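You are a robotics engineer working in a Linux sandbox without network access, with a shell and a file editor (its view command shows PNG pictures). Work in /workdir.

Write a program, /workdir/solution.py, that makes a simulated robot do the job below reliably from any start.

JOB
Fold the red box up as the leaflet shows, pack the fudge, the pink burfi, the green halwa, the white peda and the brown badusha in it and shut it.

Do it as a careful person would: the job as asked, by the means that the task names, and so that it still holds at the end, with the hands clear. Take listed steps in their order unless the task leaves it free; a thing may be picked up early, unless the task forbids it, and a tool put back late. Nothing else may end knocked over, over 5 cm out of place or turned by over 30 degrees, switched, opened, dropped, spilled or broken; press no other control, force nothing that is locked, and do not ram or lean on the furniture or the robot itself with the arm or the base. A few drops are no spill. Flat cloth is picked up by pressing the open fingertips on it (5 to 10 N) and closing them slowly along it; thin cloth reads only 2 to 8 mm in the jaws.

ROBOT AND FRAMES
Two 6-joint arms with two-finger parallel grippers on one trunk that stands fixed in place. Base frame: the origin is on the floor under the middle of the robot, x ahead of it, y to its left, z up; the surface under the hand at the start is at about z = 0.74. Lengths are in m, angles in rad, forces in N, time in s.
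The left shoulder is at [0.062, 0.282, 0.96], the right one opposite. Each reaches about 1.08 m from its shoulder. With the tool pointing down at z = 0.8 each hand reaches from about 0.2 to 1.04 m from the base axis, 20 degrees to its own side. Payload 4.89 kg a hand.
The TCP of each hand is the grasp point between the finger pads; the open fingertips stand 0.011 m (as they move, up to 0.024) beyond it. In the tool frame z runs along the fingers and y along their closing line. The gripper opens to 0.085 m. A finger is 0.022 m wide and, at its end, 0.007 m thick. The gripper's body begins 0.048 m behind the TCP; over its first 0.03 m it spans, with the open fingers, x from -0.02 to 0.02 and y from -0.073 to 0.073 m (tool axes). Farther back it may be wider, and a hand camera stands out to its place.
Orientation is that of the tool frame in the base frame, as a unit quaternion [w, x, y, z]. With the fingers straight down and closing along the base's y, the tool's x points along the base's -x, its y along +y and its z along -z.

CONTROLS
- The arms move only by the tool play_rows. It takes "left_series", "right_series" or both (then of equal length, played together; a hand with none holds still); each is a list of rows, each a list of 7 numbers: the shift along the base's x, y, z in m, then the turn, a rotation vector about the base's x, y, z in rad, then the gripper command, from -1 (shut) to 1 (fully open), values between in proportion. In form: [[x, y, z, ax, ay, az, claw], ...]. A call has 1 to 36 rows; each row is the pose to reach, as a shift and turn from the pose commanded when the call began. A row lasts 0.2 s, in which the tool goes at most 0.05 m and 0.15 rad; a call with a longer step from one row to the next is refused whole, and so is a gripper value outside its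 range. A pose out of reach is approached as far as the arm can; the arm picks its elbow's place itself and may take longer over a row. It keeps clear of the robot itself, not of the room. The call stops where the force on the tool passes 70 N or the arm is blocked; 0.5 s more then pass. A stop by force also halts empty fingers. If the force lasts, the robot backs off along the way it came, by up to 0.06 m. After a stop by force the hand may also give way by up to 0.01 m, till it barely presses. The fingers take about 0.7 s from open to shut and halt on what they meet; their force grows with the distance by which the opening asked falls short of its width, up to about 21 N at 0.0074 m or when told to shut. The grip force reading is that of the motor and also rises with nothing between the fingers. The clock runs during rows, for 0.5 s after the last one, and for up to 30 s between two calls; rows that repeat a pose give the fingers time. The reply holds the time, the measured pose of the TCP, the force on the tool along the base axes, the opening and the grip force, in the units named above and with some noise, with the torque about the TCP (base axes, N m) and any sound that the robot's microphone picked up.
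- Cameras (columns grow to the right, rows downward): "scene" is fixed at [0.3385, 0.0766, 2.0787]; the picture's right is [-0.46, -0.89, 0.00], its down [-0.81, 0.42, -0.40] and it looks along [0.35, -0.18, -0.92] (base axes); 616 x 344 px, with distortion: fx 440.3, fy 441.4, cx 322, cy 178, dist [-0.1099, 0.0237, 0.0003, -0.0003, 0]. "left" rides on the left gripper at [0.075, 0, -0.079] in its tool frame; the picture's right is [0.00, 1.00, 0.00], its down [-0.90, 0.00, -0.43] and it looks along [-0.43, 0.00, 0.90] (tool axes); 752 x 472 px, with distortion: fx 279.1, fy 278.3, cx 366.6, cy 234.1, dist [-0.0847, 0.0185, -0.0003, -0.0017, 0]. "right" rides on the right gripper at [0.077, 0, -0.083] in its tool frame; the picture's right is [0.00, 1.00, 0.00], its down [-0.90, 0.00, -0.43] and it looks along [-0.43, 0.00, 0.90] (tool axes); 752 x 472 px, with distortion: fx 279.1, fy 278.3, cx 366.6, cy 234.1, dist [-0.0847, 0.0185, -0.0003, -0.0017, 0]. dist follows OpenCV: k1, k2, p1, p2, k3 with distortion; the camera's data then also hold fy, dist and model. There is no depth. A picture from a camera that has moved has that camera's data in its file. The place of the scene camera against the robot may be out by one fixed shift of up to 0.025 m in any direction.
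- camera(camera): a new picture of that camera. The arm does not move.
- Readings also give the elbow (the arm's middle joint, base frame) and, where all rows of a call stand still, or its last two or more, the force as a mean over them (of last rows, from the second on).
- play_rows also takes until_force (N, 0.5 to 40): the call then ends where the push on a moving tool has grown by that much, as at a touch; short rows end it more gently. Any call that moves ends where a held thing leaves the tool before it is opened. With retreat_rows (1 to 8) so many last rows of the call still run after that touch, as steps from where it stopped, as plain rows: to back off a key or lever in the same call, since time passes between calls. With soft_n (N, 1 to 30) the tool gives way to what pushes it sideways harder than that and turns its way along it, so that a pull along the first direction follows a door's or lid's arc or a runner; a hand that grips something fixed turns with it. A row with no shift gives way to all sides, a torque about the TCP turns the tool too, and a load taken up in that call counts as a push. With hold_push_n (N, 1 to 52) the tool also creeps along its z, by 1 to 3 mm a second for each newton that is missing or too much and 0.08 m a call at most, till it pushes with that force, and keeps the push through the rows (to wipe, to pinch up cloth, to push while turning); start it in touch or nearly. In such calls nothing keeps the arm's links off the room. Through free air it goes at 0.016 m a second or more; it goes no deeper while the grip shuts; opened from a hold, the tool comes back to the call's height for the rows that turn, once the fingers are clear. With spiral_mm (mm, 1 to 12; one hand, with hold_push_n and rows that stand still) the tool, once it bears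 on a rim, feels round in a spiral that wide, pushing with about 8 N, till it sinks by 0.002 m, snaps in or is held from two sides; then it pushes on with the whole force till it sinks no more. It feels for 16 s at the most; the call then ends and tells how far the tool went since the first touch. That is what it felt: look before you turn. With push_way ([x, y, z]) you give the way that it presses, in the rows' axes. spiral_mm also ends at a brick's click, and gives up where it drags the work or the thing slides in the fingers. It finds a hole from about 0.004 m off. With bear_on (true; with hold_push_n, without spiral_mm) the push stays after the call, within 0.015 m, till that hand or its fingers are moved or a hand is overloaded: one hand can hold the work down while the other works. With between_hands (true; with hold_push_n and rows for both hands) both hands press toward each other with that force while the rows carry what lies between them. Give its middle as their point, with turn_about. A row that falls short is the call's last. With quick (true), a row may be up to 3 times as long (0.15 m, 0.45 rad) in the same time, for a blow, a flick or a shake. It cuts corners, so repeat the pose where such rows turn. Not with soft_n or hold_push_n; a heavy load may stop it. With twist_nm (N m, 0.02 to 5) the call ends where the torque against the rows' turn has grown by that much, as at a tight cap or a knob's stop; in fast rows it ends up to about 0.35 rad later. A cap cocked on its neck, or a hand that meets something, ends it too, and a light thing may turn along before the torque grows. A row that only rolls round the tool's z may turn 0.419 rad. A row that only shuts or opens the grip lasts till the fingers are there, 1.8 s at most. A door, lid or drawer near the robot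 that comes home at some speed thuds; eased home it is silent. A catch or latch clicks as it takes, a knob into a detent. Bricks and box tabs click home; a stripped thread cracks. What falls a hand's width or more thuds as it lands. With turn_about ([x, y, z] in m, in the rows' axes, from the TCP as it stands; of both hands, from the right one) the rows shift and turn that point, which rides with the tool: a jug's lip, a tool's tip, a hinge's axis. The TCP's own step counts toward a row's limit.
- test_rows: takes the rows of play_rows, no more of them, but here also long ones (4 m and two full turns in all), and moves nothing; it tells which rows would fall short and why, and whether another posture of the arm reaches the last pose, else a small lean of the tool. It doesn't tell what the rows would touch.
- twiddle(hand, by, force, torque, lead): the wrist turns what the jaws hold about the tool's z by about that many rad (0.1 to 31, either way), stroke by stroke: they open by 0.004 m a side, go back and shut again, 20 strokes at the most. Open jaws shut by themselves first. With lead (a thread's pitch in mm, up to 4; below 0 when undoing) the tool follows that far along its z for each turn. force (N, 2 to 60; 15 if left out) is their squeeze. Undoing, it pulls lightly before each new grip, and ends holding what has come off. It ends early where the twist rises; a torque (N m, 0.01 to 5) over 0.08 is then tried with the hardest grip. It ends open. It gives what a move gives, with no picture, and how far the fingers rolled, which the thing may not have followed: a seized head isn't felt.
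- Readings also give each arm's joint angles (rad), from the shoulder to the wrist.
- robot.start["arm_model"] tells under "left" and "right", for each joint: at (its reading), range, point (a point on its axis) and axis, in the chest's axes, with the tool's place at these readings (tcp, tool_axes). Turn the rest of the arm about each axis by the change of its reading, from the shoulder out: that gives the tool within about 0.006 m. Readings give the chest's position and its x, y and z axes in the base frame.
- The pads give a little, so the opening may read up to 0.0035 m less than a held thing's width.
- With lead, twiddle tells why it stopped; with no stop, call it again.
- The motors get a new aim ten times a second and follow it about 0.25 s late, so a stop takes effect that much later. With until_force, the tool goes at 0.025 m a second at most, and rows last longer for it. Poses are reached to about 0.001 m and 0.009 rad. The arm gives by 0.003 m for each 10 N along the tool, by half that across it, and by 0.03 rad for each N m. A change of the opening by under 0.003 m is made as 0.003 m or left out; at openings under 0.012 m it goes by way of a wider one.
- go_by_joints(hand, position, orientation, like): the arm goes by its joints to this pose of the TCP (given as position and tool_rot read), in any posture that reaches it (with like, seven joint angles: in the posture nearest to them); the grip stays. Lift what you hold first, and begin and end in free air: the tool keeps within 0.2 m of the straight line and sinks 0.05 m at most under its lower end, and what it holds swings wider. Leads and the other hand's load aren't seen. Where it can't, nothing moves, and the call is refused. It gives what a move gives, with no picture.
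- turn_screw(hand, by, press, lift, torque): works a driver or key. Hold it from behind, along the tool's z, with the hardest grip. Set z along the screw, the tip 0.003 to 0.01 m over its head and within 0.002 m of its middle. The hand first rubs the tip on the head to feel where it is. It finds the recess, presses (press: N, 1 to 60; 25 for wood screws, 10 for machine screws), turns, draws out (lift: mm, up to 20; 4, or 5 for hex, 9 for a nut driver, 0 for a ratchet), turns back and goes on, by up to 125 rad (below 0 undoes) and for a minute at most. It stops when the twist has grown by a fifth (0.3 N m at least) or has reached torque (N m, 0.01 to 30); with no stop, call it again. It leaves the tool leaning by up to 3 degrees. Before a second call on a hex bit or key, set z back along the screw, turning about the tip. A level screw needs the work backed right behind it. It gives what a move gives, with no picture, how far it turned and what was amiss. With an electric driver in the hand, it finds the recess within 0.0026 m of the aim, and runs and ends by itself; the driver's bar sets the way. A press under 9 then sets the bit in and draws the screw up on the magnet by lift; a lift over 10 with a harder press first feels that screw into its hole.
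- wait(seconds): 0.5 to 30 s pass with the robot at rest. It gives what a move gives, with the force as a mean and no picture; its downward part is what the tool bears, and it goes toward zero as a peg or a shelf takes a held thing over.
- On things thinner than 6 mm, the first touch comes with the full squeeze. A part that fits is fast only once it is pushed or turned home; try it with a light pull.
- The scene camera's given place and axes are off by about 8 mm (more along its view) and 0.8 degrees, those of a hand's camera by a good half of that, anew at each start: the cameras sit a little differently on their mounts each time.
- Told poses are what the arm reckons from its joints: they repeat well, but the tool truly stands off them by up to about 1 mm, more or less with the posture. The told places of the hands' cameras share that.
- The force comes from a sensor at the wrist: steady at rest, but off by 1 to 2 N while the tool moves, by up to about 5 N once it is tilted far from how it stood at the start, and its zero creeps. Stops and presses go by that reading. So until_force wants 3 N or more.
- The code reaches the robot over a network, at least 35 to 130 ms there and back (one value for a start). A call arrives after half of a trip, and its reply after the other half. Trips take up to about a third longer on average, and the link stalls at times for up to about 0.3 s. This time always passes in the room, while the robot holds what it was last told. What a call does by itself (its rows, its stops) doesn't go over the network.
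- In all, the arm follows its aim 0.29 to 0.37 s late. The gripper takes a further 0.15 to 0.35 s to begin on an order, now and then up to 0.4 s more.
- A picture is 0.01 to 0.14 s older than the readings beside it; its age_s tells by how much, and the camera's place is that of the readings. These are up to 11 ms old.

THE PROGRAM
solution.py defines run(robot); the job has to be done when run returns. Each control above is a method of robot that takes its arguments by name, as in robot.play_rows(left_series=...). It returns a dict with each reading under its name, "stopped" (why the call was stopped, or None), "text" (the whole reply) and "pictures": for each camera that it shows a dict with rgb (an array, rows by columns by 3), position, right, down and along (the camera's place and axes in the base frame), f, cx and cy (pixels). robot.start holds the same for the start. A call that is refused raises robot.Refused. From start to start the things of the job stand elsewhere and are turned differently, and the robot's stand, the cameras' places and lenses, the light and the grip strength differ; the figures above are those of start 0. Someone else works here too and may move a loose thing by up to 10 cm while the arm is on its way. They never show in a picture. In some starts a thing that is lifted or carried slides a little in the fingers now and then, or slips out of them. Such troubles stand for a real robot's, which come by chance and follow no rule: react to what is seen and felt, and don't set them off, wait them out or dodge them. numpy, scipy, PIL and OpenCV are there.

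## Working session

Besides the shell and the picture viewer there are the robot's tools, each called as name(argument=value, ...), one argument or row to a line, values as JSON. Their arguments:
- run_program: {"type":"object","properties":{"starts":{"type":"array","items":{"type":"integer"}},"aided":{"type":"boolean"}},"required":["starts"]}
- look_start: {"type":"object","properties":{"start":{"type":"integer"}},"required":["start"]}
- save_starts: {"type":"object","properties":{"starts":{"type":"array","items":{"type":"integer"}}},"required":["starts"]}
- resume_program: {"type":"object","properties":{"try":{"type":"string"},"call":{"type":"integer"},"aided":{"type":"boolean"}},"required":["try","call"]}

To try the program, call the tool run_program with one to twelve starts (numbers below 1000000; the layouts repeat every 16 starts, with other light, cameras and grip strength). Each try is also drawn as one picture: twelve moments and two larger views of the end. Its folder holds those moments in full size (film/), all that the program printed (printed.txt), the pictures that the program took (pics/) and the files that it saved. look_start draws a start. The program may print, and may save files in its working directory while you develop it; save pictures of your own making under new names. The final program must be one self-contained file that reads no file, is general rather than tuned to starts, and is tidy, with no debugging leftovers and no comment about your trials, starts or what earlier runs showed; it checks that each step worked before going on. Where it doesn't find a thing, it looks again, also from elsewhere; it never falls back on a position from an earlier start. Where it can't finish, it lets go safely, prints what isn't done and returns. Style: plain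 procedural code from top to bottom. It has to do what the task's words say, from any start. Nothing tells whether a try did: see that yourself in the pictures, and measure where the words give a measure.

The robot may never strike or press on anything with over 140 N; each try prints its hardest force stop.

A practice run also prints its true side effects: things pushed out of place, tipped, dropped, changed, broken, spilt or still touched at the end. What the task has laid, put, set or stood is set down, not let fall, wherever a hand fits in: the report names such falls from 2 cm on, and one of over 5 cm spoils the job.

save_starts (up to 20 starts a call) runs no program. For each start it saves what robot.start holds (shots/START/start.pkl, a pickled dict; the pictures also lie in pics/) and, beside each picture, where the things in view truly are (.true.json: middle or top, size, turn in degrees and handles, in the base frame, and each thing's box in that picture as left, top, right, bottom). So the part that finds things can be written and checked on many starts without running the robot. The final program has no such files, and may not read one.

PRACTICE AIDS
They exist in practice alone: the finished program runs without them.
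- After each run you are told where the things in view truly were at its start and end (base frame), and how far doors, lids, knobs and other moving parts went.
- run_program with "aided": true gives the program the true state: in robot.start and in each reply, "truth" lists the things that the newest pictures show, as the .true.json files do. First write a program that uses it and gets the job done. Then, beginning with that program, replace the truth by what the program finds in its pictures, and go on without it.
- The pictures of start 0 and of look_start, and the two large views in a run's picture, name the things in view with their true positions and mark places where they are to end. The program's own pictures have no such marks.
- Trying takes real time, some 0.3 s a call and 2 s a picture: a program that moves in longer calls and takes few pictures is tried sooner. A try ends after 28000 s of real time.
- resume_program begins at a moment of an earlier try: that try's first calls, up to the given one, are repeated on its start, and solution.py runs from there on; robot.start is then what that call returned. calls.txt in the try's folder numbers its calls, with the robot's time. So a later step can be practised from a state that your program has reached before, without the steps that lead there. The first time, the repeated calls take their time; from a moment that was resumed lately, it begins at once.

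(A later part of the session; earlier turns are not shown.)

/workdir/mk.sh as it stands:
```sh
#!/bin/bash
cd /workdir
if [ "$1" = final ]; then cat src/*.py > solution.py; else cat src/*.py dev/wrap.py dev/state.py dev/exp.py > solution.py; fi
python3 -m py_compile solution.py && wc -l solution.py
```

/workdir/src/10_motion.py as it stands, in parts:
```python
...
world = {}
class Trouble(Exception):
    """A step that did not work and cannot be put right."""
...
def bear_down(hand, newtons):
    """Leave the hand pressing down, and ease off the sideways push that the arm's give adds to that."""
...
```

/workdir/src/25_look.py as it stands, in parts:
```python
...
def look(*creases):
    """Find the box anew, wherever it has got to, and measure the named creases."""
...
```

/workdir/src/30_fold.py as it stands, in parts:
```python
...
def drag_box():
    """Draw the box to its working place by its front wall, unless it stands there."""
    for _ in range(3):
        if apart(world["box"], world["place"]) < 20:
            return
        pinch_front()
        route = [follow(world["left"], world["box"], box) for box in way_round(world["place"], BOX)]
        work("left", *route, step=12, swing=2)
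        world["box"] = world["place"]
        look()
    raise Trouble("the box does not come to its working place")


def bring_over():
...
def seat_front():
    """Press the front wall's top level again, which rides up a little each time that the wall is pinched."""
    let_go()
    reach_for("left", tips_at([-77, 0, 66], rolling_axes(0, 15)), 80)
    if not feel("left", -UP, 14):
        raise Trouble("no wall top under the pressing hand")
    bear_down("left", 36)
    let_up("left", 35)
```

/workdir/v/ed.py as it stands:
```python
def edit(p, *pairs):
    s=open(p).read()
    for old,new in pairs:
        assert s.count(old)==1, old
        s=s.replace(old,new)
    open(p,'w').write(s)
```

```bash
cd /workdir && python3 - <<'E'
exec(open('v/ed.py').read())
edit('src/30_fold.py',
('bear_down("left", 36)','bear_down("left", 44)'),
('''        world["box"] = world["place"]
        look()
    raise Trouble("the box does not''','''        world["box"] = world["place"]
        look()
        if world["laden"]:
            seat_front()
    raise Trouble("the box does not'''))
E
printf '\nLAST = 99\ndef patch(): pass\n' > dev/exp.py; python3 dev/resume.py; rm -rf v/src_065; cp -r src v/src_065; cat src/20_see.py src/22_sweets.py
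```

```text
# ---------------------------------------------------------------- pictures

def digest(camera, picture):
    """A picture with its colours taken relative to the table's, which cancels the light and the camera's cast."""
    view = dict(camera=camera, place=np.array(picture["position"]),
                axes=np.column_stack([picture[key] for key in ("right", "down", "along")]),
                focal=np.array([picture["f"], picture.get("fy", picture["f"])]),
                middle=np.array([picture["cx"], picture["cy"]]), dist=picture.get("dist", np.zeros(5)))
    rgb = np.asarray(picture["rgb"], np.float32) + 1
    top = np.stack(np.meshgrid(np.arange(0.62, 0.98, 0.005), np.arange(-0.6, 0.4, 0.005), world["table"]), -1)
    colours = sample(rgb, project(view, top[:, :, 0])).reshape(-1, 3)
    colours = colours[(colours[:, 0] < 1.35 * colours[:, 1]) & (colours[:, 1] > 60)]
    if camera in world["white"]:
        colours = colours[np.ptp(np.log(colours / world["white"][camera]), axis=1) < 0.12]
    if len(colours) > 100:
        world["white"][camera] = np.median(colours[colours[:, 1] >= np.median(colours[:, 1])], axis=0)
    tint = rgb / world["white"].get(camera, np.percentile(rgb, 90, axis=(0, 1))).astype(np.float32)
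    smooth = cv2.GaussianBlur(tint, (0, 0), 0.8)
    bright = smooth[..., 1]
    warm, blue = np.log(smooth[..., 0] / bright), np.log(smooth[..., 2] / bright)
    red = (warm > 0.5) & (blue > -0.2) & (smooth[..., 0] > 0.14)
    table = (np.abs(warm) < 0.12) & (blue > -0.2) & (blue < 0.08) & (bright > 0.4)
    view.update(tint=tint, bright=bright, warm=warm, blue=blue, redness=tint[..., 0] - tint[..., 1],
                box=red.astype(np.float32) - table)
    return view


def take(*cameras):
    return [digest(camera, world["robot"].camera(camera=camera)["pictures"][camera]) for camera in cameras]


def project(view, points, mount=None):
    """The pixels of base-frame points. `mount` (mm and degrees) is how far the camera sits off its told place."""
    mount = world["mounts"][view["camera"]] if mount is None else mount
    local = (points - view["place"]) @ view["axes"] - mount[:3] / 1000
    local = local @ Rotation.from_rotvec(np.radians(mount[3:])).as_matrix()
    x, y = np.moveaxis(local[..., :2] / np.maximum(local[..., 2:], 0.005), -1, 0)
    k1, k2, p1, p2, k3 = view["dist"]
    r2 = np.minimum(x * x + y * y, 4.0)
    scale = 1 + r2 * (k1 + r2 * (k2 + r2 * k3))
    skew = 2 * np.clip(p1 * y + p2 * x, -0.02, 0.02)
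    return np.stack([x * (scale + skew) + p2 * r2, y * (scale + skew) + p1 * r2], -1) * view["focal"] + view["middle"]


def sample(image, pixels):
    return cv2.remap(image, np.clip(pixels, -9, 9999).astype(np.float32), None, cv2.INTER_LINEAR)


def filled(outlines, size):
    mask = np.zeros(size, np.uint8)
    for outline in outlines:
        cv2.fillPoly(mask, [np.round(np.clip(outline, -4000, 4000) * 8).astype(np.int32)], 1, shift=3)
    return mask


CELL = 0.004
PLAN = np.stack(np.meshgrid(np.arange(0.3, 1.3, CELL), np.arange(-0.85, 0.7, CELL), indexing="ij"), -1)


def from_above(view, image, height=0.0):
    """An image of this view, laid out on the cells of PLAN at `height` mm over the table."""
    level = np.full((*PLAN.shape[:2], 1), world["table"] + height / 1000)
    return sample(image, project(view, np.concatenate([PLAN, level], -1)))


def stencil(outlines, half):
    """Outlines (base x, y about their thing's origin) as a mask of cells, with the origin in its middle."""
    count = int(half / CELL)
    return filled([outline[:, 1::-1] / CELL + count for outline in outlines], (2 * count + 1,) * 2).astype(np.float32)


def matches(plan, mask):
    return cv2.filter2D(plan, -1, mask, borderType=cv2.BORDER_CONSTANT)


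# ---------------------------------------------------------------- the box as hinged panels

def both_halves(*half):
    return [*half, *[(u, -v) for u, v in half[::-1]]]


SIDES = {-1: "near", 1: "far"}
ENDS = {-1: "front", 1: "back"}
WING = [(138.7, 72), (142.5, 83), (150, 92), (163, 102), (186.5, 114.5), (262, 114.5), (278.2, 72)]
EAR = [(78.5, 79.5), (137.4, 79.5), (137.4, 115.5), (117.5, 125.5), (78.5, 125.5)]
PANELS = {  # name: the panel it hangs on, a point of the crease, the azimuth away from the crease, the outline
    "base": (None, (0, 0), 0, both_halves((-81.9, 76.5), (81.9, 76.5))),
    "front wall": ("base", (-81.9, 0), 180, both_halves((-132.8, 77.5), (-81.9, 77.5))),
    "wall top": ("front wall", (-132.8, 0), 180, both_halves((-139.7, 73.5), (-132.8, 73.5))),
    "inner wall": ("wall top", (-139.7, 0), 180,
                   both_halves((-188.5, 25), (-191.7, 25), (-191.7, 59), (-188.5, 59), (-188.5, 72.5), (-139.7, 72.5))),
    "back wall": ("base", (81.9, 0), 0, both_halves((81.9, 76), (133, 76))),
    "lid": ("back wall", (133, 0), 0, both_halves((133, 72), (285, 72))),
    "flap": ("lid", (285, 0), 0, both_halves((285, 66.7), (327.5, 55))),
    **{f"{name} wing": ("lid", (0, 72 * side), 90 * side, [(u, v * side) for u, v in WING])
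       for side, name in SIDES.items()},
    **{f"{name} side": ("base", (0, 76.5 * side), 90 * side,
                        [(u, v * side) for u, v in ((-78.5, 76.5), (78.5, 76.5), (78.5, 127.5), (-78.5, 127.5))])
       for side, name in SIDES.items()},
    **{f"{name} {place} ear": (f"{name} side", (78.5 * end, 0), 90 - 90 * end, [(u * end, v * side) for u, v in EAR])
       for side, name in SIDES.items() for end, place in ENDS.items()},
}


def rim_marks(outline, pitch=5.0):
    """Points along an outline, on the card's middle plane, and the outline's direction at each."""
    corners = np.array([(u, v, 1.5) for u, v in outline])
    points, ways = [], []
    for start, end in zip(corners, np.roll(corners, -1, axis=0)):
        length = np.linalg.norm(end - start)
        count = int(np.ceil(length / pitch))
        points += [start + (end - start) * part for part in (np.arange(count) + 0.5) / count]
        ways += [(end - start) / length] * count
    return np.array(points), np.array(ways)


RIMS = {name: rim_marks(panel[3]) for name, panel in PANELS.items()}
CORNERS = {name: np.array([(u, v, 1.5) for u, v in panel[3]]) for name, panel in PANELS.items()}


def panel_frames(box, bends):
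    """For each panel the axes and the origin that take its flat points (mm) into the base frame."""
    frames = {}
    for name, (parent, crease, out, _) in PANELS.items():
        if parent is None:
            frames[name] = turn(UP, box[2]), on_box([0, 0, 0], box)
            continue
        axes, origin = frames[parent]
        bent, crease = axes @ turn(heading(out - 90), bends[name]), np.array([*crease, 1.5]) / 1000
        frames[name] = bent, origin + (axes - bent) @ crease
    return frames


def on_face(frame, points, eye):
    """Flat points of a panel in the base frame, on the face of the card that is turned to `eye`."""
    axes, origin = frame
    return origin + (points + UP * 1.5 * np.sign((eye - origin) @ axes[:, 2] - 0.0015)) @ axes.T / 1000


def silhouette(view, frames):
    outlines = [project(view, on_face(frames[name], CORNERS[name], view["place"])) for name in PANELS]
    return filled(outlines, view["box"].shape)


def cover(views, box, bends):
    """The red pixels, less the table's, that the box would cover."""
    frames = panel_frames(box, bends)
    return sum(cv2.sumElems(cv2.copyTo(view["box"], silhouette(view, frames)))[0] for view in views)


def search_box(views, box, yaws, reach):
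    """The pose, within `reach` of `box` and turned by one of `yaws`, at which the box covers most red."""
    plans = [from_above(view, view["box"]) for view in views]
    near = np.hypot(*np.moveaxis(PLAN - box[:2], -1, 0)) < reach
    best = (-np.inf, box)
    for yaw in box[2] + np.asarray(yaws):
        frames, total = panel_frames((*box[:2], yaw), world["bends"]), 0
        for view, plan in zip(views, plans):
            eye, shadows = view["place"], []
            for name in PANELS:
                points = on_face(frames[name], CORNERS[name], eye) - eye
                stretch = np.clip((world["table"] - eye[2]) / np.minimum(points[:, 2:], -1e-3), 0, 3)
                shadows.append((eye + points * stretch)[:, :2] - box[:2])
            total = total + matches(plan, stencil(shadows, 0.4))
        cell = np.unravel_index(np.argmax(np.where(near, total, -np.inf)), near.shape)
        best = max(best, (total[cell], (*PLAN[cell], wrap(yaw))))
    return best[1]


def search_bends(views, box, bends, names):
    """Try each of the named creases at all angles, and keep the one that covers most red."""
    bends = dict(bends)
    for name in names:
        angles = np.append(bends[name], np.arange(-10.0 if "ear" in name else 0.0, 121, 6))
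        scores = [cover(views, box, {**bends, name: angle}) - 3 * abs(angle - bends[name]) for angle in angles]
        bends[name] = angles[np.argmax(scores)]
    return bends


def edge_marks(view, frames, reach):
    """For the rim points on the box's silhouette: where, within `reach` pixels across the rim, the red ends."""
    mask = silhouette(view, frames)
    points, ahead = (np.concatenate([on_face(frames[name], RIMS[name][0] + RIMS[name][1] * step, view["place"])
                                     for name in PANELS]) for step in (0, 1))
    pixels = project(view, points)
    along = project(view, ahead) - pixels
    outward = along[:, ::-1] * [1, -1] / (np.linalg.norm(along, axis=1, keepdims=True) + 1e-9)

    def across(image, steps):
        return sample(image, pixels[:, None] + outward[:, None] * np.asarray(steps, float)[None, :, None])

    outward *= np.where(across(mask, [2.5]) > 0, -1, 1)
    clear = (across(mask, [-3, -1.5, 2, 4, 6]) == [1, 1, 0, 0, 0]).all(axis=1)
    steps = np.arange(-reach - 4, reach + 4.1, 0.5)
    kind, redness, bright = (across(view[key], steps) for key in ("box", "redness", "bright"))
    drop = redness[:, 6:-10] - redness[:, 10:-6]
    fits = (kind[:, 3:-13] > 0.5) & (kind[:, 14:-2] < 0.5) & (np.minimum(bright[:, 13:-3], bright[:, 16:]) > 0.33)
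    peak = np.argmax(drop * fits * (1 - 0.3 * np.abs(steps[8:-8]) / reach), axis=1)
    rows = np.arange(len(peak))
    around = np.clip(peak[:, None] + np.arange(-3, 4), 0, drop.shape[1] - 1)
    weights = np.maximum(drop[rows[:, None], around] - 0.4 * drop[rows, peak, None], 1e-6)
    offset = (weights * steps[8:-8][around]).sum(axis=1) / weights.sum(axis=1)
    keep = np.flatnonzero(clear & fits[rows, peak] & (drop[rows, peak] > 0.06))
    return keep, outward[keep], (pixels + outward * offset[:, None])[keep]


def fit_box(views, box, bends, free=(), calibrate=()):
    """Fit the box's pose, the `free` creases and the mounts of the cameras in `calibrate` to the red edges.

    Returns the pose, the creases' angles and the count of edge points that agree with them.
    """
    def unpack(values):
        mounts = dict(zip(calibrate, values[3 + len(free):].reshape(-1, 6)))
        return (*values[:2] / 1000, values[2]), {**bends, **dict(zip(free, values[3:]))}, {**world["mounts"], **mounts}

    def misses(values):
        pose, angles, mounts = unpack(values)
        frames, gaps = panel_frames(pose, angles), []
        for view, (keep, outward, found) in zip(views, marks):
            points = np.concatenate([on_face(frames[name], RIMS[name][0], view["place"]) for name in PANELS])[keep]
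            gap = ((project(view, points, mounts[view["camera"]]) - found) * outward).sum(axis=1) / (reach / 8)
            gaps.append(np.sign(gap) * np.sqrt(np.log1p(gap ** 2)))
        return np.concatenate([*gaps, (values - expected) / spread])

    shape = [box[0] * 1000, box[1] * 1000, box[2], *[bends[name] for name in free]]
    expected = np.concatenate([shape, np.zeros(6 * len(calibrate))])
    spread = np.array([8, 8, 3, *[8] * len(free), *[2, 2, 2, 0.2, 0.2, 0.2] * len(calibrate)])
    values = np.concatenate([shape, *[world["mounts"][camera] for camera in calibrate]])
    for reach in (14, 8, 4):
        frames = panel_frames(*unpack(values)[:2])
        marks = [edge_marks(view, frames, reach) for view in views]
        fit = least_squares(misses, values, x_scale=spread, max_nfev=12, ftol=1e-4)
        values, world["mounts"] = fit.x, unpack(fit.x)[2]
    return *unpack(values)[:2], int((np.abs(fit.fun[:-len(values)]) < 1.3).sum())


# ---------------------------------------------------------------- the sweets and the table

SWEETS = {  # name: length, breadth and height in mm, and the logs of red and of blue over green
    "fudge": (56, 30, 22, 0.22, -0.62),
    "pink burfi": (36, 36, 20, 0.2, 0.13),
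    "green halwa": (46.4, 30, 21, -0.28, -0.61),
    "white peda": (38.7, 38.7, 18, 0.0, 0.0),
    "brown badusha": (45.5, 45.5, 21, 0.39, -0.46),
}
ROUND = ("white peda", "brown badusha")
GLOSSY = ("green halwa",)
TRAY_TOP = 4.0


def colour_gap(view, name):
    """How far each pixel's colour lies from this sweet's, which glare may have made paler."""
    shades = np.outer([1, 0.55] if name in GLOSSY else [1], SWEETS[name][3:]).tolist()
    return np.minimum.reduce([np.hypot((view["warm"] - warm) / 0.14, (view["blue"] - blue) / (0.1 + 0.4 * abs(blue)))
                              for warm, blue in shades])


def sweet_colour(view, name):
    """1 where a pixel has this sweet's colour, -1 where it has another, 0 where it is as dark as the fingers."""
    gaps = {other: colour_gap(view, other) for other in SWEETS}
    like = (gaps[name] < 1.15) & (gaps[name] <= np.minimum.reduce(list(gaps.values())))
    like = like * np.clip(view["bright"] * 8 - 1, 0, 1)
    return np.where(view["tint"].max(axis=2) > 0.3, 2 * like - 1, 0).astype(np.float32)


def sweet_outline(name, yaw, margin=0.0):
    """The sweet's outline about its middle, in m along the base axes."""
    half = np.array([*SWEETS[name][:2], 0]) / 2 + margin
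    square = [[1, 1, 0], [-1, 1, 0], [-1, -1, 0], [1, -1, 0]]
    unit = [heading(angle) for angle in range(0, 360, 20)] if name in ROUND else square
    return (unit * half) @ turn(UP, yaw).T / 1000


def find_peda(views, near, reach):
    """The peda is as white as the table. It is told by its pistachio, a green spot with white all round it."""
    steps = np.arange(-reach, reach, 0.0015)
    level = world["table"] + (TRAY_TOP + SWEETS["white peda"][2] + 1) / 1000
    cells = np.stack(np.meshgrid(near[0] + steps, near[1] + steps, level), -1)[:, :, 0]
    ring = np.float32(np.abs(np.hypot(*np.mgrid[-9:10, -9:10]) - 7.5) < 1.5)
    best = (0.07, None)
    for view in [view for view in views if view["camera"] in HANDS]:
        pixels = project(view, cells)
        warm, blue, bright = (sample(view[key], pixels) for key in ("warm", "blue", "bright"))
        green = cv2.GaussianBlur(np.minimum(-blue, -4 * warm), (0, 0), 1.2)
        score = green - 2 * matches(np.hypot(warm, blue) + np.float32(bright < 0.42), ring / ring.sum())
        cell = np.unravel_index(np.argmax(score * (off_edge(cells) > 0)), score.shape)
        if score[cell] > best[0]:
            best = score[cell], (*cells[cell][:2], 0.0)
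    return best[1]


def fit_top(view, name, pose):
    """The pose, near this one, at which the rim of the sweet's top runs along edges and has its colour within."""
    grid = np.stack(np.meshgrid(*[np.arange(-48, 49) / 1000] * 2, 0, indexing="ij"), -1)[:, :, 0]
    half = np.array(SWEETS[name][:2]) / 2 - 0.5
    beyond = (np.linalg.norm(grid, axis=2) * 1000 - half[0] if name in ROUND
              else (np.abs(grid[..., :2]) * 1000 - half).max(axis=2))
    body = np.float32(np.clip(0.5 - beyond, 0, 1))[16:-16, 16:-16]
    middle = [*pose[:2], world["table"] + (TRAY_TOP + SWEETS[name][2] * (0.72 if name in ROUND else 0.95)) / 1000]
    shade, colour = np.log(view["tint"] + 0.2), sweet_colour(view, name)

    def best_at(yaw):
        cells = grid @ turn(UP, yaw).T + middle
        pixels = project(view, cells)
        score = 0.3 * matches(sample(colour, pixels), body / body.sum())
        for rim, slope in zip(np.abs(np.gradient(body)), np.gradient(sample(shade, pixels), axis=(0, 1))):
            score += matches(np.sqrt(np.linalg.norm(slope, axis=2)), rim / rim.sum())
        cell = np.unravel_index(np.argmax(score * (np.linalg.norm(grid, axis=2) < 0.024)), score.shape)
        return score[cell], *cells[cell][:2], yaw

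    rough = max(map(best_at, [0] if name in ROUND else range(0, 180, 3)))
    return max(map(best_at, rough[3] + np.arange(-2.5, 2.6, 0.5)))[1:]


def find_sweet(views, name, near, reach):
    """The sweet's pose (x, y, yaw) within `reach` of `near`, or None if no such thing shows there."""
    if name == "white peda":
        return find_peda(views, near, reach)
    plans = [from_above(view, sweet_colour(view, name), TRAY_TOP + 0.7 * SWEETS[name][2]) for view in views]
    weighted = [plan / float(np.sqrt(view["place"][2] - world["table"])) for view, plan in zip(views, plans)]
    plan = sum(weighted) / np.maximum(sum(map(np.abs, weighted)), 0.8)
    allowed = (np.hypot(*np.moveaxis(PLAN - near[:2], -1, 0)) < reach) & (off_edge(PLAN) > 0.01)
    best = (-np.inf,)
    for yaw in [0] if name in ROUND else range(0, 180, 15):
        core, body, halo = (stencil([sweet_outline(name, yaw, margin)], 0.06) for margin in (-4, 4, 14))
        score = matches(plan, core / core.sum() - (halo - body) / (halo - body).sum())
        cell = np.unravel_index(np.argmax(np.where(allowed, score, -np.inf)), score.shape)
        best = max(best, (score[cell], cell))
    if best[0] < 0.7:
        return None
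    place = [*PLAN[best[1]], world["table"]]
    shown = [(cv2.blur(plan, (7, 7))[best[1]] + 1) ** 3 / np.linalg.norm(view["place"] - place)
             for view, plan in zip(views, plans)]
    return fit_top(views[np.argmax(shown)], name, place)


def off_edge(places):
    """How far places (base x, y) lie behind the table's near edge."""
    x, angle = world["edge"]
    return (np.asarray(places)[..., :2] - [x, 0]) @ heading(angle)[:2]


def find_edge(views):
    """The table's near edge: its x at y = 0, and the azimuth that leads from it straight across the table."""
    steps = 0
    for view in views:
        table, other = (from_above(view, np.float32(view["box"] == kind)) for kind in (-1, 0))
        steps = steps + np.roll(table, -2, axis=0) * np.roll(other, 2, axis=0)
    columns = np.flatnonzero((PLAN[0, :, 1] > -0.6) & (PLAN[0, :, 1] < 0.3))

    def steps_along(line):
        x = line[0] - PLAN[0, columns, 1] * np.tan(np.radians(line[1]))
        return steps[np.round((x - PLAN[0, 0, 0]) / CELL).astype(int).clip(0), columns].sum()

    lines = [(x, angle) for x in np.arange(0.42, 0.78, CELL) for angle in np.arange(-15, 15.1, 0.5)]
    return max(lines, key=steps_along)
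```

```bash
cd /workdir && ./mk.sh final && awk 'length>120' solution.py | wc -l; python3 -m pyflakes solution.py 2>&1 | head; grep -n "open(\|pickle\|truth\|note(" solution.py; md5sum solution.py
```

```text
1467 solution.py
0
python3.13: No module named pyflakes
3d855d2ef1db35e0b8dcbdc57ddcbab9  solution.py
```

run_program(
  starts=[48,49,50,51,52,53,54,55],
)

```text
start 48: the program ran to its end; ended at 164 s after 151 calls; force stops 0; side effects: none; picture: runs/065_start48/film.png
truly, at the start (base frame, m): red box middle [0.729, -0.286, 0.741], turned 157.0 degrees; fudge middle [0.803, 0.066, 0.755], turned -79.0 degrees; red box inside top [0.729, -0.287, 0.743], turned 157.0 degrees; pink burfi middle [0.857, 0.08, 0.754], turned -86.0 degrees; green halwa middle [0.913, 0.082, 0.754], turned -80.0 degrees; white peda middle [0.968, 0.096, 0.753], turned -82.0 degrees; brown badusha middle [1.024, 0.098, 0.754], turned -82.0 degrees; red box right side middle [0.636, -0.245, 0.741], turned to -0.0 degrees (shut 90.0, open 0.0); red box right front ear middle [0.678, -0.147, 0.741], turned to -0.0 degrees (shut 90.0, open 0.0); red box front wall middle [0.772, -0.187, 0.741], turned to -0.0 degrees (shut 90.0, open 0.0); red box right back ear middle [0.594, -0.344, 0.741], turned to 0.0 degrees (shut 90.0, open 0.0); red box back wall middle [0.687, -0.384, 0.741], turned to -0.0 degrees (shut 90.0, open 0.0); red box wall top middle [0.783, -0.161, 0.741], turned to -0.0 degrees (shut 90.0, open 0.0); red box left side middle [0.823, -0.326, 0.741], turned to -0.0 degrees (shut 90.0, open 0.0); red box inner wall middle [0.794, -0.134, 0.741], turned to -0.0 degrees (shut 90.0, open 0.0); red box left front ear middle [0.866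, -0.227, 0.741], turned to -0.0 degrees (shut 90.0, open 0.0)
truly, at the end (base frame, m): red box middle [0.748, -0.244, 0.742], turned 178.0 degrees; fudge middle [0.803, 0.066, 0.755], turned -79.0 degrees; red box inside top [0.748, -0.246, 0.743], turned 178.0 degrees; pink burfi middle [0.857, 0.08, 0.754], turned -86.0 degrees; green halwa middle [0.913, 0.082, 0.754], turned -80.0 degrees; white peda middle [0.968, 0.096, 0.753], turned -82.0 degrees; brown badusha middle [1.024, 0.098, 0.754], turned -82.0 degrees; red box back wall middle [0.745, -0.351, 0.742], turned to -0.0 degrees (shut 90.0, open 0.0); red box right side middle [0.646, -0.241, 0.742], turned to 0.0 degrees (shut 90.0, open 0.0); red box left side middle [0.85, -0.247, 0.742], turned to 0.0 degrees (shut 90.0, open 0.0); red box right back ear middle [0.643, -0.347, 0.742], turned to 0.0 degrees (shut 90.0, open 0.0); red box front wall middle [0.751, -0.137, 0.742], turned to -0.0 degrees (shut 90.0, open 0.0); red box left back ear middle [0.847, -0.354, 0.742], turned to 0.0 degrees (shut 90.0, open 0.0); steel sweet tray middle [0.914, 0.085, 0.745], turned -82.0 degrees; red box wall top middle [0.752, -0.108, 0.742], turned to -0.0 degrees (shut 90.0, open 0.0); red box right front ear middle [0.65, -0.133, 0.742], turned to 0.0 degrees (shut 90.0, open 0.0)
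truly, parts that move: red box right side turns from 90 (shut) to 0 (open) degrees: -0 at the start, -0 to -0 on the way, 0 at the end; red box right front ear turns from 90 (shut) to 0 (open) degrees: -0 at the start, -0 to -0 on the way, 0 at the end; red box front wall turns from 90 (shut) to 0 (open) degrees: -0 at the start, -0 to -0 on the way, -0 at the end; red box right back ear turns from 90 (shut) to 0 (open) degrees: 0 at the start, 0 to 0 on the way, 0 at the end; red box back wall turns from 90 (shut) to 0 (open) degrees: -0 at the start, -0 to -0 on the way, -0 at the end; red box wall top turns from 90 (shut) to 0 (open) degrees: -0 at the start, -0 to -0 on the way, -0 at the end; red box left side turns from 90 (shut) to 0 (open) degrees: -0 at the start, -0 to -0 on the way, 0 at the end; red box inner wall turns from 90 (shut) to 0 (open) degrees: -0 at the start, -0 to -0 on the way, 0 at the end
Stopped, since the blank does not lie still. Not done: laying the blank out, folding the near side, folding the far side, folding the near back ear, folding the far back ear, folding the far front ear, folding the near front ear, raising the front wall, rolling the inner wall over, locking the inner wall, drawing the box to the tray, folding the lid's near wing, folding the lid's far wing, folding the lid's flap, setting the near back ear, setting the far back ear, raising the back wall, pressing the front wall home, packing the fudge, packing the pink burfi, packing the green halwa, packing the white peda, packing the brown badusha, shutting the lid.

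start 49: the program ran to its end; ended at 1099 s after 717 calls; force stops 0; side effects: none; picture: runs/065_start49/film.png
truly, at the start (base frame, m): red box middle [0.839, -0.295, 0.741], turned -170.0 degrees; fudge middle [1.007, -0.049, 0.755], turned 81.0 degrees; red box inside top [0.839, -0.297, 0.743], turned -170.0 degrees; pink burfi middle [0.951, -0.044, 0.754], turned 74.0 degrees; green halwa middle [0.898, -0.027, 0.754], turned 80.0 degrees; white peda middle [0.842, -0.021, 0.753], turned 78.0 degrees; brown badusha middle [0.788, -0.004, 0.754], turned 78.0 degrees; red box right front ear middle [0.72, -0.206, 0.741], turned to -0.0 degrees (shut 90.0, open 0.0); red box right side middle [0.738, -0.312, 0.741], turned to -0.0 degrees (shut 90.0, open 0.0); red box right back ear middle [0.756, -0.418, 0.741], turned to 0.0 degrees (shut 90.0, open 0.0); red box front wall middle [0.821, -0.189, 0.741], turned to -0.0 degrees (shut 90.0, open 0.0); red box wall top middle [0.816, -0.161, 0.741], turned to -0.0 degrees (shut 90.0, open 0.0); red box inner wall middle [0.811, -0.133, 0.741], turned to 0.0 degrees (shut 90.0, open 0.0)
truly, at the end (base frame, m): red box middle [0.74, -0.165, 0.741], turned 171.0 degrees; red box inside top [0.74, -0.167, 0.743], turned 171.0 degrees; red box lid middle [0.739, -0.172, 0.79], turned to 94.2 degrees (shut 90.0, open 0.0); red box back wall middle [0.728, -0.247, 0.767], turned to 87.6 degrees (shut 90.0, open 0.0); red box right back ear middle [0.681, -0.235, 0.767], turned to 89.5 degrees (shut 90.0, open 0.0); red box left lid wing middle [0.811, -0.18, 0.77], turned to 89.4 degrees (shut 90.0, open 0.0); red box left side middle [0.816, -0.177, 0.767], turned to 89.7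 degrees (shut 90.0, open 0.0); red box right lid wing middle [0.668, -0.158, 0.77], turned to 89.3 degrees (shut 90.0, open 0.0); red box wall top middle [0.752, -0.087, 0.792], turned to 92.5 degrees (shut 90.0, open 0.0); red box right side middle [0.665, -0.153, 0.767], turned to 89.7 degrees (shut 90.0, open 0.0); red box lid flap middle [0.751, -0.096, 0.767], turned to 85.6 degrees (shut 90.0, open 0.0); red box inner wall middle [0.752, -0.091, 0.767], turned to 86.7 degrees (shut 90.0, open 0.0); red box front wall middle [0.753, -0.084, 0.767], turned to 89.5 degrees (shut 90.0, open 0.0); steel sweet tray middle [0.896, -0.029, 0.745], turned 78.0 degrees
truly, parts that move: red box right front ear turns from 90 (shut) to 0 (open) degrees: -0 at the start, -28.2 to 153.7 on the way, 89.6 at the end; red box right side turns from 90 (shut) to 0 (open) degrees: -0 at the start, -0 to 147.7 on the way, 89.7 at the end; red box right back ear turns from 90 (shut) to 0 (open) degrees: 0 at the start, -28.1 to 172 on the way, 89.5 at the end; red box front wall turns from 90 (shut) to 0 (open) degrees: -0 at the start, -0.1 to 90.7 on the way, 89.5 at the end; red box wall top turns from 90 (shut) to 0 (open) degrees: -0 at the start, -0.1 to 93.9 on the way, 92.5 at the end; red box inner wall turns from 90 (shut) to 0 (open) degrees: 0 at the start, 0 to 133.7 on the way, 86.7 at the end; red box back wall turns from 90 (shut) to 0 (open) degrees: -0 at the start, -1 to 90.5 on the way, 87.6 at the end; red box left side turns from 90 (shut) to 0 (open) degrees: -0 at the start, -0 to 145.5 on the way, 89.7 at the end
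The box is folded, packed and shut.

start 50: the program ran to its end; ended at 943 s after 589 calls; force stops 0; side effects: none; picture: runs/065_start50/film.png
truly, at the start (base frame, m): red box middle [0.685, -0.331, 0.741], turned 175.0 degrees; fudge middle [0.712, -0.034, 0.755], turned -43.0 degrees; red box inside top [0.685, -0.333, 0.743], turned 175.0 degrees; pink burfi middle [0.748, 0.009, 0.754], turned -50.0 degrees; green halwa middle [0.793, 0.044, 0.754], turned -44.0 degrees; white peda middle [0.829, 0.087, 0.753], turned -46.0 degrees; brown badusha middle [0.874, 0.121, 0.754], turned -46.0 degrees; red box right side middle [0.583, -0.323, 0.741], turned to -0.0 degrees (shut 90.0, open 0.0); red box right back ear middle [0.575, -0.43, 0.741], turned to 0.0 degrees (shut 90.0, open 0.0); red box back wall middle [0.676, -0.438, 0.741], turned to -0.0 degrees (shut 90.0, open 0.0); steel sweet tray middle [0.791, 0.047, 0.745], turned -46.0 degrees; red box right front ear middle [0.592, -0.216, 0.741], turned to -0.0 degrees (shut 90.0, open 0.0); red box front wall middle [0.693, -0.224, 0.741], turned to -0.0 degrees (shut 90.0, open 0.0); red box right lid wing middle [0.577, -0.536, 0.741], turned to 0.0 degrees (shut 90.0, open 0.0); red box lid middle [0.668, -0.54, 0.741], turned to 0.0 degrees (shut 90.0, open 0.0); red box wall top middle [0.696, -0.196, 0.741], turned to -0.0 degrees (shut 90.0, open 0.0)
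truly, at the end (base frame, m): red box inside top [0.677, -0.197, 0.743], turned 176.0 degrees; red box lid middle [0.677, -0.202, 0.79], turned to 94.3 degrees (shut 90.0, open 0.0); red box left lid wing middle [0.749, -0.205, 0.77], turned to 89.4 degrees (shut 90.0, open 0.0); red box left side middle [0.754, -0.201, 0.767], turned to 89.6 degrees (shut 90.0, open 0.0); red box back wall middle [0.671, -0.277, 0.767], turned to 87.6 degrees (shut 90.0, open 0.0); red box wall top middle [0.683, -0.117, 0.792], turned to 91.6 degrees (shut 90.0, open 0.0); red box right lid wing middle [0.605, -0.194, 0.77], turned to 89.2 degrees (shut 90.0, open 0.0); red box lid flap middle [0.683, -0.125, 0.766], turned to 85.4 degrees (shut 90.0, open 0.0); red box inner wall middle [0.683, -0.12, 0.767], turned to 87.6 degrees (shut 90.0, open 0.0); red box right side middle [0.601, -0.189, 0.767], turned to 89.6 degrees (shut 90.0, open 0.0); red box front wall middle [0.683, -0.113, 0.767], turned to 89.4 degrees (shut 90.0, open 0.0); steel sweet tray middle [0.791, 0.047, 0.745], turned -46.0 degrees
truly, parts that move: red box right side turns from 90 (shut) to 0 (open) degrees: -0 at the start, -0 to 147.9 on the way, 89.6 at the end; red box right back ear turns from 90 (shut) to 0 (open) degrees: 0 at the start, -28.3 to 172 on the way, 89.4 at the end; red box back wall turns from 90 (shut) to 0 (open) degrees: -0 at the start, -1.1 to 90.5 on the way, 87.6 at the end; red box right front ear turns from 90 (shut) to 0 (open) degrees: -0 at the start, -28.4 to 153.3 on the way, 89.6 at the end; red box front wall turns from 90 (shut) to 0 (open) degrees: -0 at the start, -0.1 to 90.7 on the way, 89.4 at the end; red box right lid wing turns from 90 (shut) to 0 (open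) degrees: 0 at the start, 0 to 172 on the way, 89.2 at the end; red box lid turns from 90 (shut) to 0 (open) degrees: 0 at the start, 0 to 94.3 on the way, 94.3 at the end; red box wall top turns from 90 (shut) to 0 (open) degrees: -0 at the start, -0.1 to 92.9 on the way, 91.6 at the end
The box is folded, packed and shut.

start 51: the program ran to its end; ended at 956 s after 606 calls; force stops 0; side effects: none; picture: runs/065_start51/film.png
truly, at the start (base frame, m): red box middle [0.792, -0.128, 0.741], turned -160.0 degrees; fudge middle [0.74, 0.254, 0.755], turned -111.0 degrees; red box inside top [0.793, -0.13, 0.743], turned -160.0 degrees; pink burfi middle [0.794, 0.237, 0.754], turned -118.0 degrees; green halwa middle [0.843, 0.208, 0.754], turned -112.0 degrees; white peda middle [0.896, 0.191, 0.753], turned -114.0 degrees; brown badusha middle [0.945, 0.163, 0.754], turned -114.0 degrees; red box right front ear middle [0.659, -0.062, 0.741], turned to -0.0 degrees (shut 90.0, open 0.0); red box right side middle [0.696, -0.163, 0.741], turned to -0.0 degrees (shut 90.0, open 0.0); red box front wall middle [0.755, -0.027, 0.741], turned to -0.0 degrees (shut 90.0, open 0.0); red box wall top middle [0.745, 0.0, 0.741], turned to -0.0 degrees (shut 90.0, open 0.0); red box inner wall middle [0.735, 0.027, 0.741], turned to 0.0 degrees (shut 90.0, open 0.0); red box right back ear middle [0.733, -0.263, 0.741], turned to 0.0 degrees (shut 90.0, open 0.0); red box back wall middle [0.829, -0.229, 0.741], turned to -0.0 degrees (shut 90.0, open 0.0); red box left front ear middle [0.851, 0.008, 0.741], turned to -0.0 degrees (shut 90.0, open 0.0); red box right lid wing middle [0.779, -0.359, 0.741], turned to 0.0 degrees (shut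 90.0, open 0.0)
truly, at the end (base frame, m): red box middle [0.748, -0.044, 0.741], turned -180.0 degrees; red box inside top [0.748, -0.046, 0.743], turned -180.0 degrees; red box wall top middle [0.747, 0.034, 0.792], turned to 91.6 degrees (shut 90.0, open 0.0); red box back wall middle [0.748, -0.127, 0.767], turned to 87.6 degrees (shut 90.0, open 0.0); red box front wall middle [0.747, 0.038, 0.767], turned to 89.4 degrees (shut 90.0, open 0.0); steel sweet tray middle [0.845, 0.211, 0.745], turned -114.0 degrees; red box inner wall middle [0.747, 0.03, 0.767], turned to 87.6 degrees (shut 90.0, open 0.0); red box lid flap middle [0.748, 0.026, 0.766], turned to 85.2 degrees (shut 90.0, open 0.0); red box right front ear middle [0.7, 0.034, 0.767], turned to 89.6 degrees (shut 90.0, open 0.0); red box lid middle [0.748, -0.051, 0.79], turned to 94.5 degrees (shut 90.0, open 0.0); red box left lid wing middle [0.82, -0.048, 0.77], turned to 89.5 degrees (shut 90.0, open 0.0); red box left side middle [0.825, -0.044, 0.767], turned to 89.6 degrees (shut 90.0, open 0.0); red box right lid wing middle [0.676, -0.049, 0.77], turned to 89.2 degrees (shut 90.0, open 0.0); red box right side middle [0.671, -0.045, 0.767], turned to 89.9 degrees (shut 90.0, open 0.0)
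truly, parts that move: red box right front ear turns from 90 (shut) to 0 (open) degrees: -0 at the start, -28.3 to 154.3 on the way, 89.6 at the end; red box right side turns from 90 (shut) to 0 (open) degrees: -0 at the start, -0 to 147.8 on the way, 89.9 at the end; red box front wall turns from 90 (shut) to 0 (open) degrees: -0 at the start, -0.1 to 90.7 on the way, 89.4 at the end; red box wall top turns from 90 (shut) to 0 (open) degrees: -0 at the start, -0.1 to 92.8 on the way, 91.6 at the end; red box inner wall turns from 90 (shut) to 0 (open) degrees: 0 at the start, 0 to 131.7 on the way, 87.6 at the end; red box right back ear turns from 90 (shut) to 0 (open) degrees: 0 at the start, -28.3 to 172 on the way, 89.5 at the end; red box back wall turns from 90 (shut) to 0 (open) degrees: -0 at the start, -0.5 to 90.5 on the way, 87.6 at the end; red box left front ear turns from 90 (shut) to 0 (open) degrees: -0 at the start, -23.2 to 154.9 on the way, 89.6 at the end
The box is folded, packed and shut.

start 52: the program ran to its end; ended at 993 s after 597 calls; force stops 0; side effects: none; picture: runs/065_start52/film.png
truly, at the start (base frame, m): red box middle [0.741, -0.166, 0.741], turned 162.0 degrees; fudge middle [0.838, 0.23, 0.755], turned -127.0 degrees; red box inside top [0.741, -0.167, 0.743], turned 162.0 degrees; pink burfi middle [0.885, 0.198, 0.754], turned -134.0 degrees; green halwa middle [0.924, 0.158, 0.754], turned -128.0 degrees; white peda middle [0.97, 0.126, 0.753], turned -130.0 degrees; brown badusha middle [1.009, 0.085, 0.754], turned -130.0 degrees; red box right back ear middle [0.612, -0.237, 0.741], turned to 0.0 degrees (shut 90.0, open 0.0); red box back wall middle [0.709, -0.268, 0.741], turned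 to -0.0 degrees (shut 90.0, open 0.0); red box right lid wing middle [0.59, -0.341, 0.741], turned to 0.0 degrees (shut 90.0, open 0.0); red box right side middle [0.644, -0.135, 0.741], turned to -0.0 degrees (shut 90.0, open 0.0); red box lid middle [0.678, -0.365, 0.741], turned to 0.0 degrees (shut 90.0, open 0.0); red box left back ear middle [0.806, -0.298, 0.741], turned to 0.0 degrees (shut 90.0, open 0.0); red box left lid wing middle [0.764, -0.396, 0.741], turned to 0.0 degrees (shut 90.0, open 0.0); red box lid flap middle [0.649, -0.458, 0.741], turned to 0.0 degrees (shut 90.0, open 0.0); red box right front ear middle [0.676, -0.033, 0.741], turned to -0.0 degrees (shut 90.0, open 0.0)
truly, at the end (base frame, m): red box inside top [0.727, -0.048, 0.743], turned 177.0 degrees; red box wall top middle [0.731, 0.032, 0.792], turned to 92.1 degrees (shut 90.0, open 0.0); red box back wall middle [0.723, -0.129, 0.767], turned to 87.6 degrees (shut 90.0, open 0.0); red box front wall middle [0.731, 0.035, 0.767], turned to 89.4 degrees (shut 90.0, open 0.0); red box inner wall middle [0.731, 0.028, 0.767], turned to 87.1 degrees (shut 90.0, open 0.0); red box lid flap middle [0.731, 0.023, 0.766], turned to 85.4 degrees (shut 90.0, open 0.0); red box lid middle [0.727, -0.054, 0.79], turned to 94.3 degrees (shut 90.0, open 0.0); red box right front ear middle [0.684, 0.034, 0.767], turned to 89.6 degrees (shut 90.0, open 0.0); steel sweet tray middle [0.926, 0.159, 0.745], turned -130.0 degrees; red box left lid wing middle [0.799, -0.055, 0.77], turned to 89.7 degrees (shut 90.0, open 0.0); red box left side middle [0.804, -0.051, 0.767], turned to 89.6 degrees (shut 90.0, open 0.0); red box right lid wing middle [0.655, -0.047, 0.77], turned to 89.5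 degrees (shut 90.0, open 0.0); red box right side middle [0.65, -0.043, 0.767], turned to 89.6 degrees (shut 90.0, open 0.0)
truly, parts that move: red box right back ear turns from 90 (shut) to 0 (open) degrees: 0 at the start, -28.3 to 172 on the way, 89.5 at the end; red box back wall turns from 90 (shut) to 0 (open) degrees: -0 at the start, -0.8 to 90.5 on the way, 87.6 at the end; red box right lid wing turns from 90 (shut) to 0 (open) degrees: 0 at the start, 0 to 172 on the way, 89.5 at the end; red box right side turns from 90 (shut) to 0 (open) degrees: -0 at the start, -0 to 147.8 on the way, 89.6 at the end; red box lid turns from 90 (shut) to 0 (open) degrees: 0 at the start, -1.9 to 94.3 on the way, 94.3 at the end; red box left back ear turns from 90 (shut) to 0 (open) degrees: 0 at the start, -22.4 to 172 on the way, 91.5 at the end; red box left lid wing turns from 90 (shut) to 0 (open) degrees: 0 at the start, 0 to 172 on the way, 89.7 at the end; red box lid flap turns from 90 (shut) to 0 (open) degrees: 0 at the start, 0 to 105.8 on the way, 85.4 at the end
The box is folded, packed and shut.

start 53: the program ran to its end; ended at 921 s after 592 calls; force stops 0; side effects: none; picture: runs/065_start53/film.png
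truly, at the start (base frame, m): red box middle [0.708, -0.151, 0.741], turned 166.0 degrees; fudge middle [0.99, 0.059, 0.755], turned 69.0 degrees; red box inside top [0.708, -0.152, 0.743], turned 166.0 degrees; pink burfi middle [0.936, 0.077, 0.754], turned 62.0 degrees; green halwa middle [0.887, 0.105, 0.754], turned 68.0 degrees; white peda middle [0.834, 0.122, 0.753], turned 66.0 degrees; brown badusha middle [0.785, 0.15, 0.754], turned 66.0 degrees; red box right back ear middle [0.584, -0.23, 0.741], turned to 0.0 degrees (shut 90.0, open 0.0); red box right lid wing middle [0.568, -0.335, 0.741], turned to 0.0 degrees (shut 90.0, open 0.0); red box right side middle [0.609, -0.126, 0.741], turned to -0.0 degrees (shut 90.0, open 0.0); red box back wall middle [0.683, -0.255, 0.741], turned to -0.0 degrees (shut 90.0, open 0.0); red box lid middle [0.658, -0.354, 0.741], turned to 0.0 degrees (shut 90.0, open 0.0); red box lid flap middle [0.635, -0.448, 0.741], turned to 0.0 degrees (shut 90.0, open 0.0); red box right front ear middle [0.635, -0.022, 0.741], turned to -0.0 degrees (shut 90.0, open 0.0); red box inner wall middle [0.747, 0.009, 0.741], turned to 0.0 degrees (shut 90.0, open 0.0); red box left lid wing middle [0.747, -0.379, 0.741], turned to 0.0 degrees (shut 90.0, open 0.0)
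truly, at the end (base frame, m): red box middle [0.728, -0.044, 0.741], turned 178.0 degrees; red box inside top [0.727, -0.045, 0.743], turned 178.0 degrees; red box wall top middle [0.73, 0.035, 0.792], turned to 92.6 degrees (shut 90.0, open 0.0); red box back wall middle [0.725, -0.126, 0.767], turned to 87.7 degrees (shut 90.0, open 0.0); red box front wall middle [0.73, 0.038, 0.767], turned to 89.5 degrees (shut 90.0, open 0.0); red box inner wall middle [0.73, 0.031, 0.767], turned to 86.6 degrees (shut 90.0, open 0.0); red box lid flap middle [0.73, 0.026, 0.765], turned to 84.9 degrees (shut 90.0, open 0.0); steel sweet tray middle [0.885, 0.103, 0.745], turned 66.0 degrees; red box lid middle [0.727, -0.051, 0.789], turned to 94.8 degrees (shut 90.0, open 0.0); red box left side middle [0.804, -0.046, 0.767], turned to 89.9 degrees (shut 90.0, open 0.0); leaflet middle [1.034, -0.284, 0.873], turned -95.0 degrees; red box left lid wing middle [0.8, -0.051, 0.769], turned to 89.2 degrees (shut 90.0, open 0.0); red box right lid wing middle [0.655, -0.046, 0.769], turned to 89.3 degrees (shut 90.0, open 0.0); red box right side middle [0.651, -0.041, 0.767], turned to 90.5 degrees (shut 90.0, open 0.0)
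truly, parts that move: red box right back ear turns from 90 (shut) to 0 (open) degrees: 0 at the start, -27.2 to 172 on the way, 89.5 at the end; red box right lid wing turns from 90 (shut) to 0 (open) degrees: 0 at the start, 0 to 172 on the way, 89.3 at the end; red box right side turns from 90 (shut) to 0 (open) degrees: -0 at the start, -0 to 147.3 on the way, 90.5 at the end; red box back wall turns from 90 (shut) to 0 (open) degrees: -0 at the start, -0.9 to 90.5 on the way, 87.7 at the end; red box lid turns from 90 (shut) to 0 (open) degrees: 0 at the start, -0.7 to 94.8 on the way, 94.8 at the end; red box lid flap turns from 90 (shut) to 0 (open) degrees: 0 at the start, 0 to 106.6 on the way, 84.9 at the end; red box right front ear turns from 90 (shut) to 0 (open) degrees: -0 at the start, -27.2 to 154.8 on the way, 89.6 at the end; red box inner wall turns from 90 (shut) to 0 (open) degrees: 0 at the start, 0 to 136 on the way, 86.6 at the end
The box is folded, packed and shut.

start 54: the program ran to its end; ended at 990 s after 623 calls; force stops 0; side effects: none; picture: runs/065_start54/film.png
truly, at the start (base frame, m): red box middle [0.841, -0.171, 0.741], turned 146.0 degrees; fudge middle [0.851, 0.185, 0.755], turned -42.0 degrees; red box inside top [0.84, -0.172, 0.743], turned 146.0 degrees; pink burfi middle [0.886, 0.229, 0.754], turned -49.0 degrees; green halwa middle [0.93, 0.264, 0.754], turned -43.0 degrees; white peda middle [0.965, 0.308, 0.753], turned -45.0 degrees; brown badusha middle [1.009, 0.343, 0.754], turned -45.0 degrees; red box right back ear middle [0.697, -0.203, 0.741], turned to 0.0 degrees (shut 90.0, open 0.0); red box right lid wing middle [0.647, -0.296, 0.741], turned to 0.0 degrees (shut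 90.0, open 0.0); red box right side middle [0.756, -0.114, 0.741], turned to -0.0 degrees (shut 90.0, open 0.0); red box back wall middle [0.782, -0.26, 0.741], turned to -0.0 degrees (shut 90.0, open 0.0); red box lid middle [0.725, -0.345, 0.741], turned to 0.0 degrees (shut 90.0, open 0.0); red box right front ear middle [0.816, -0.025, 0.741], turned to -0.0 degrees (shut 90.0, open 0.0); steel sweet tray middle [0.928, 0.267, 0.745], turned -45.0 degrees; red box lid flap middle [0.671, -0.426, 0.741], turned to 0.0 degrees (shut 90.0, open 0.0)
truly, at the end (base frame, m): red box inside top [0.719, -0.048, 0.743], turned 177.0 degrees; red box wall top middle [0.723, 0.032, 0.792], turned to 93.1 degrees (shut 90.0, open 0.0); red box back wall middle [0.715, -0.129, 0.767], turned to 87.6 degrees (shut 90.0, open 0.0); red box front wall middle [0.723, 0.036, 0.767], turned to 89.5 degrees (shut 90.0, open 0.0); red box inner wall middle [0.723, 0.028, 0.767], turned to 86.1 degrees (shut 90.0, open 0.0); red box lid flap middle [0.722, 0.024, 0.766], turned to 85.4 degrees (shut 90.0, open 0.0); red box lid middle [0.719, -0.053, 0.79], turned to 94.4 degrees (shut 90.0, open 0.0); steel sweet tray middle [0.928, 0.267, 0.745], turned -45.0 degrees; red box left lid wing middle [0.791, -0.054, 0.77], turned to 89.1 degrees (shut 90.0, open 0.0); red box left side middle [0.795, -0.05, 0.767], turned to 89.9 degrees (shut 90.0, open 0.0); red box right lid wing middle [0.646, -0.047, 0.77], turned to 89.3 degrees (shut 90.0, open 0.0); red box right side middle [0.643, -0.042, 0.767], turned to 90.7 degrees (shut 90.0, open 0.0)
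truly, parts that move: red box right back ear turns from 90 (shut) to 0 (open) degrees: 0 at the start, -27.5 to 172 on the way, 89.5 at the end; red box right lid wing turns from 90 (shut) to 0 (open) degrees: 0 at the start, 0 to 172 on the way, 89.3 at the end; red box right side turns from 90 (shut) to 0 (open) degrees: -0 at the start, -0 to 147.3 on the way, 90.7 at the end; red box back wall turns from 90 (shut) to 0 (open) degrees: -0 at the start, -0.4 to 90.5 on the way, 87.6 at the end; red box lid turns from 90 (shut) to 0 (open) degrees: 0 at the start, 0 to 94.4 on the way, 94.4 at the end; red box right front ear turns from 90 (shut) to 0 (open) degrees: -0 at the start, -27.5 to 153.1 on the way, 89.6 at the end; red box lid flap turns from 90 (shut) to 0 (open) degrees: 0 at the start, 0 to 104.2 on the way, 85.4 at the end; red box left back ear turns from 90 (shut) to 0 (open) degrees: 0 at the start, -22.4 to 172 on the way, 91.1 at the end
The box is folded, packed and shut.

start 55: the program ran to its end; ended at 1008 s after 619 calls; force stops 0; side effects: none; picture: runs/065_start55/film.png
truly, at the start (base frame, m): red box middle [0.783, -0.028, 0.741], turned 170.0 degrees; fudge middle [0.848, 0.255, 0.755], turned -67.0 degrees; red box inside top [0.783, -0.03, 0.743], turned 170.0 degrees; pink burfi middle [0.898, 0.28, 0.754], turned -74.0 degrees; green halwa middle [0.953, 0.293, 0.754], turned -68.0 degrees; white peda middle [1.003, 0.318, 0.753], turned -70.0 degrees; brown badusha middle [1.058, 0.332, 0.754], turned -70.0 degrees; red box right back ear middle [0.664, -0.116, 0.741], turned to 0.0 degrees (shut 90.0, open 0.0); red box right lid wing middle [0.657, -0.222, 0.741], turned to 0.0 degrees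 (shut 90.0, open 0.0); red box right side middle [0.682, -0.011, 0.741], turned to -0.0 degrees (shut 90.0, open 0.0); red box back wall middle [0.765, -0.134, 0.741], turned to -0.0 degrees (shut 90.0, open 0.0); red box lid middle [0.748, -0.235, 0.741], turned to 0.0 degrees (shut 90.0, open 0.0); red box right front ear middle [0.7, 0.095, 0.741], turned to -0.0 degrees (shut 90.0, open 0.0); red box lid flap middle [0.731, -0.331, 0.741], turned to 0.0 degrees (shut 90.0, open 0.0); red box inner wall middle [0.811, 0.134, 0.741], turned to -0.0 degrees (shut 90.0, open 0.0); red box front wall middle [0.801, 0.077, 0.741], turned to -0.0 degrees (shut 90.0, open 0.0)
truly, at the end (base frame, m): red box middle [0.797, -0.046, 0.741], turned -177.0 degrees; red box inside top [0.797, -0.047, 0.743], turned -177.0 degrees; red box wall top middle [0.793, 0.033, 0.792], turned to 92.5 degrees (shut 90.0, open 0.0); red box front wall middle [0.793, 0.036, 0.767], turned to 89.4 degrees (shut 90.0, open 0.0); red box inner wall middle [0.793, 0.029, 0.767], turned to 86.7 degrees (shut 90.0, open 0.0); red box right back ear middle [0.753, -0.126, 0.767], turned to 89.5 degrees (shut 90.0, open 0.0); red box lid flap middle [0.793, 0.025, 0.766], turned to 85.3 degrees (shut 90.0, open 0.0); red box back wall middle [0.801, -0.128, 0.767], turned to 87.6 degrees (shut 90.0, open 0.0); red box lid middle [0.797, -0.053, 0.79], turned to 94.4 degrees (shut 90.0, open 0.0); red box right lid wing middle [0.725, -0.054, 0.77], turned to 89.2 degrees (shut 90.0, open 0.0); red box right side middle [0.72, -0.049, 0.767], turned to 89.7 degrees (shut 90.0, open 0.0); red box left lid wing middle [0.869, -0.047, 0.77], turned to 89.1 degrees (shut 90.0, open 0.0); red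 box left side middle [0.873, -0.042, 0.767], turned to 89.8 degrees (shut 90.0, open 0.0); steel sweet tray middle [0.953, 0.296, 0.745], turned -70.0 degrees
truly, parts that move: red box right back ear turns from 90 (shut) to 0 (open) degrees: 0 at the start, -26.5 to 172 on the way, 89.5 at the end; red box right lid wing turns from 90 (shut) to 0 (open) degrees: 0 at the start, 0 to 172 on the way, 89.2 at the end; red box right side turns from 90 (shut) to 0 (open) degrees: -0 at the start, -0 to 147.1 on the way, 89.7 at the end; red box back wall turns from 90 (shut) to 0 (open) degrees: -0 at the start, -0.5 to 90.5 on the way, 87.6 at the end; red box lid turns from 90 (shut) to 0 (open) degrees: 0 at the start, -0.9 to 94.4 on the way, 94.4 at the end; red box right front ear turns from 90 (shut) to 0 (open) degrees: -0 at the start, -26.5 to 154.5 on the way, 89.6 at the end; red box lid flap turns from 90 (shut) to 0 (open) degrees: 0 at the start, 0 to 104.6 on the way, 85.3 at the end; red box inner wall turns from 90 (shut) to 0 (open) degrees: -0 at the start, -0 to 135.8 on the way, 86.7 at the end
The box is folded, packed and shut.
```

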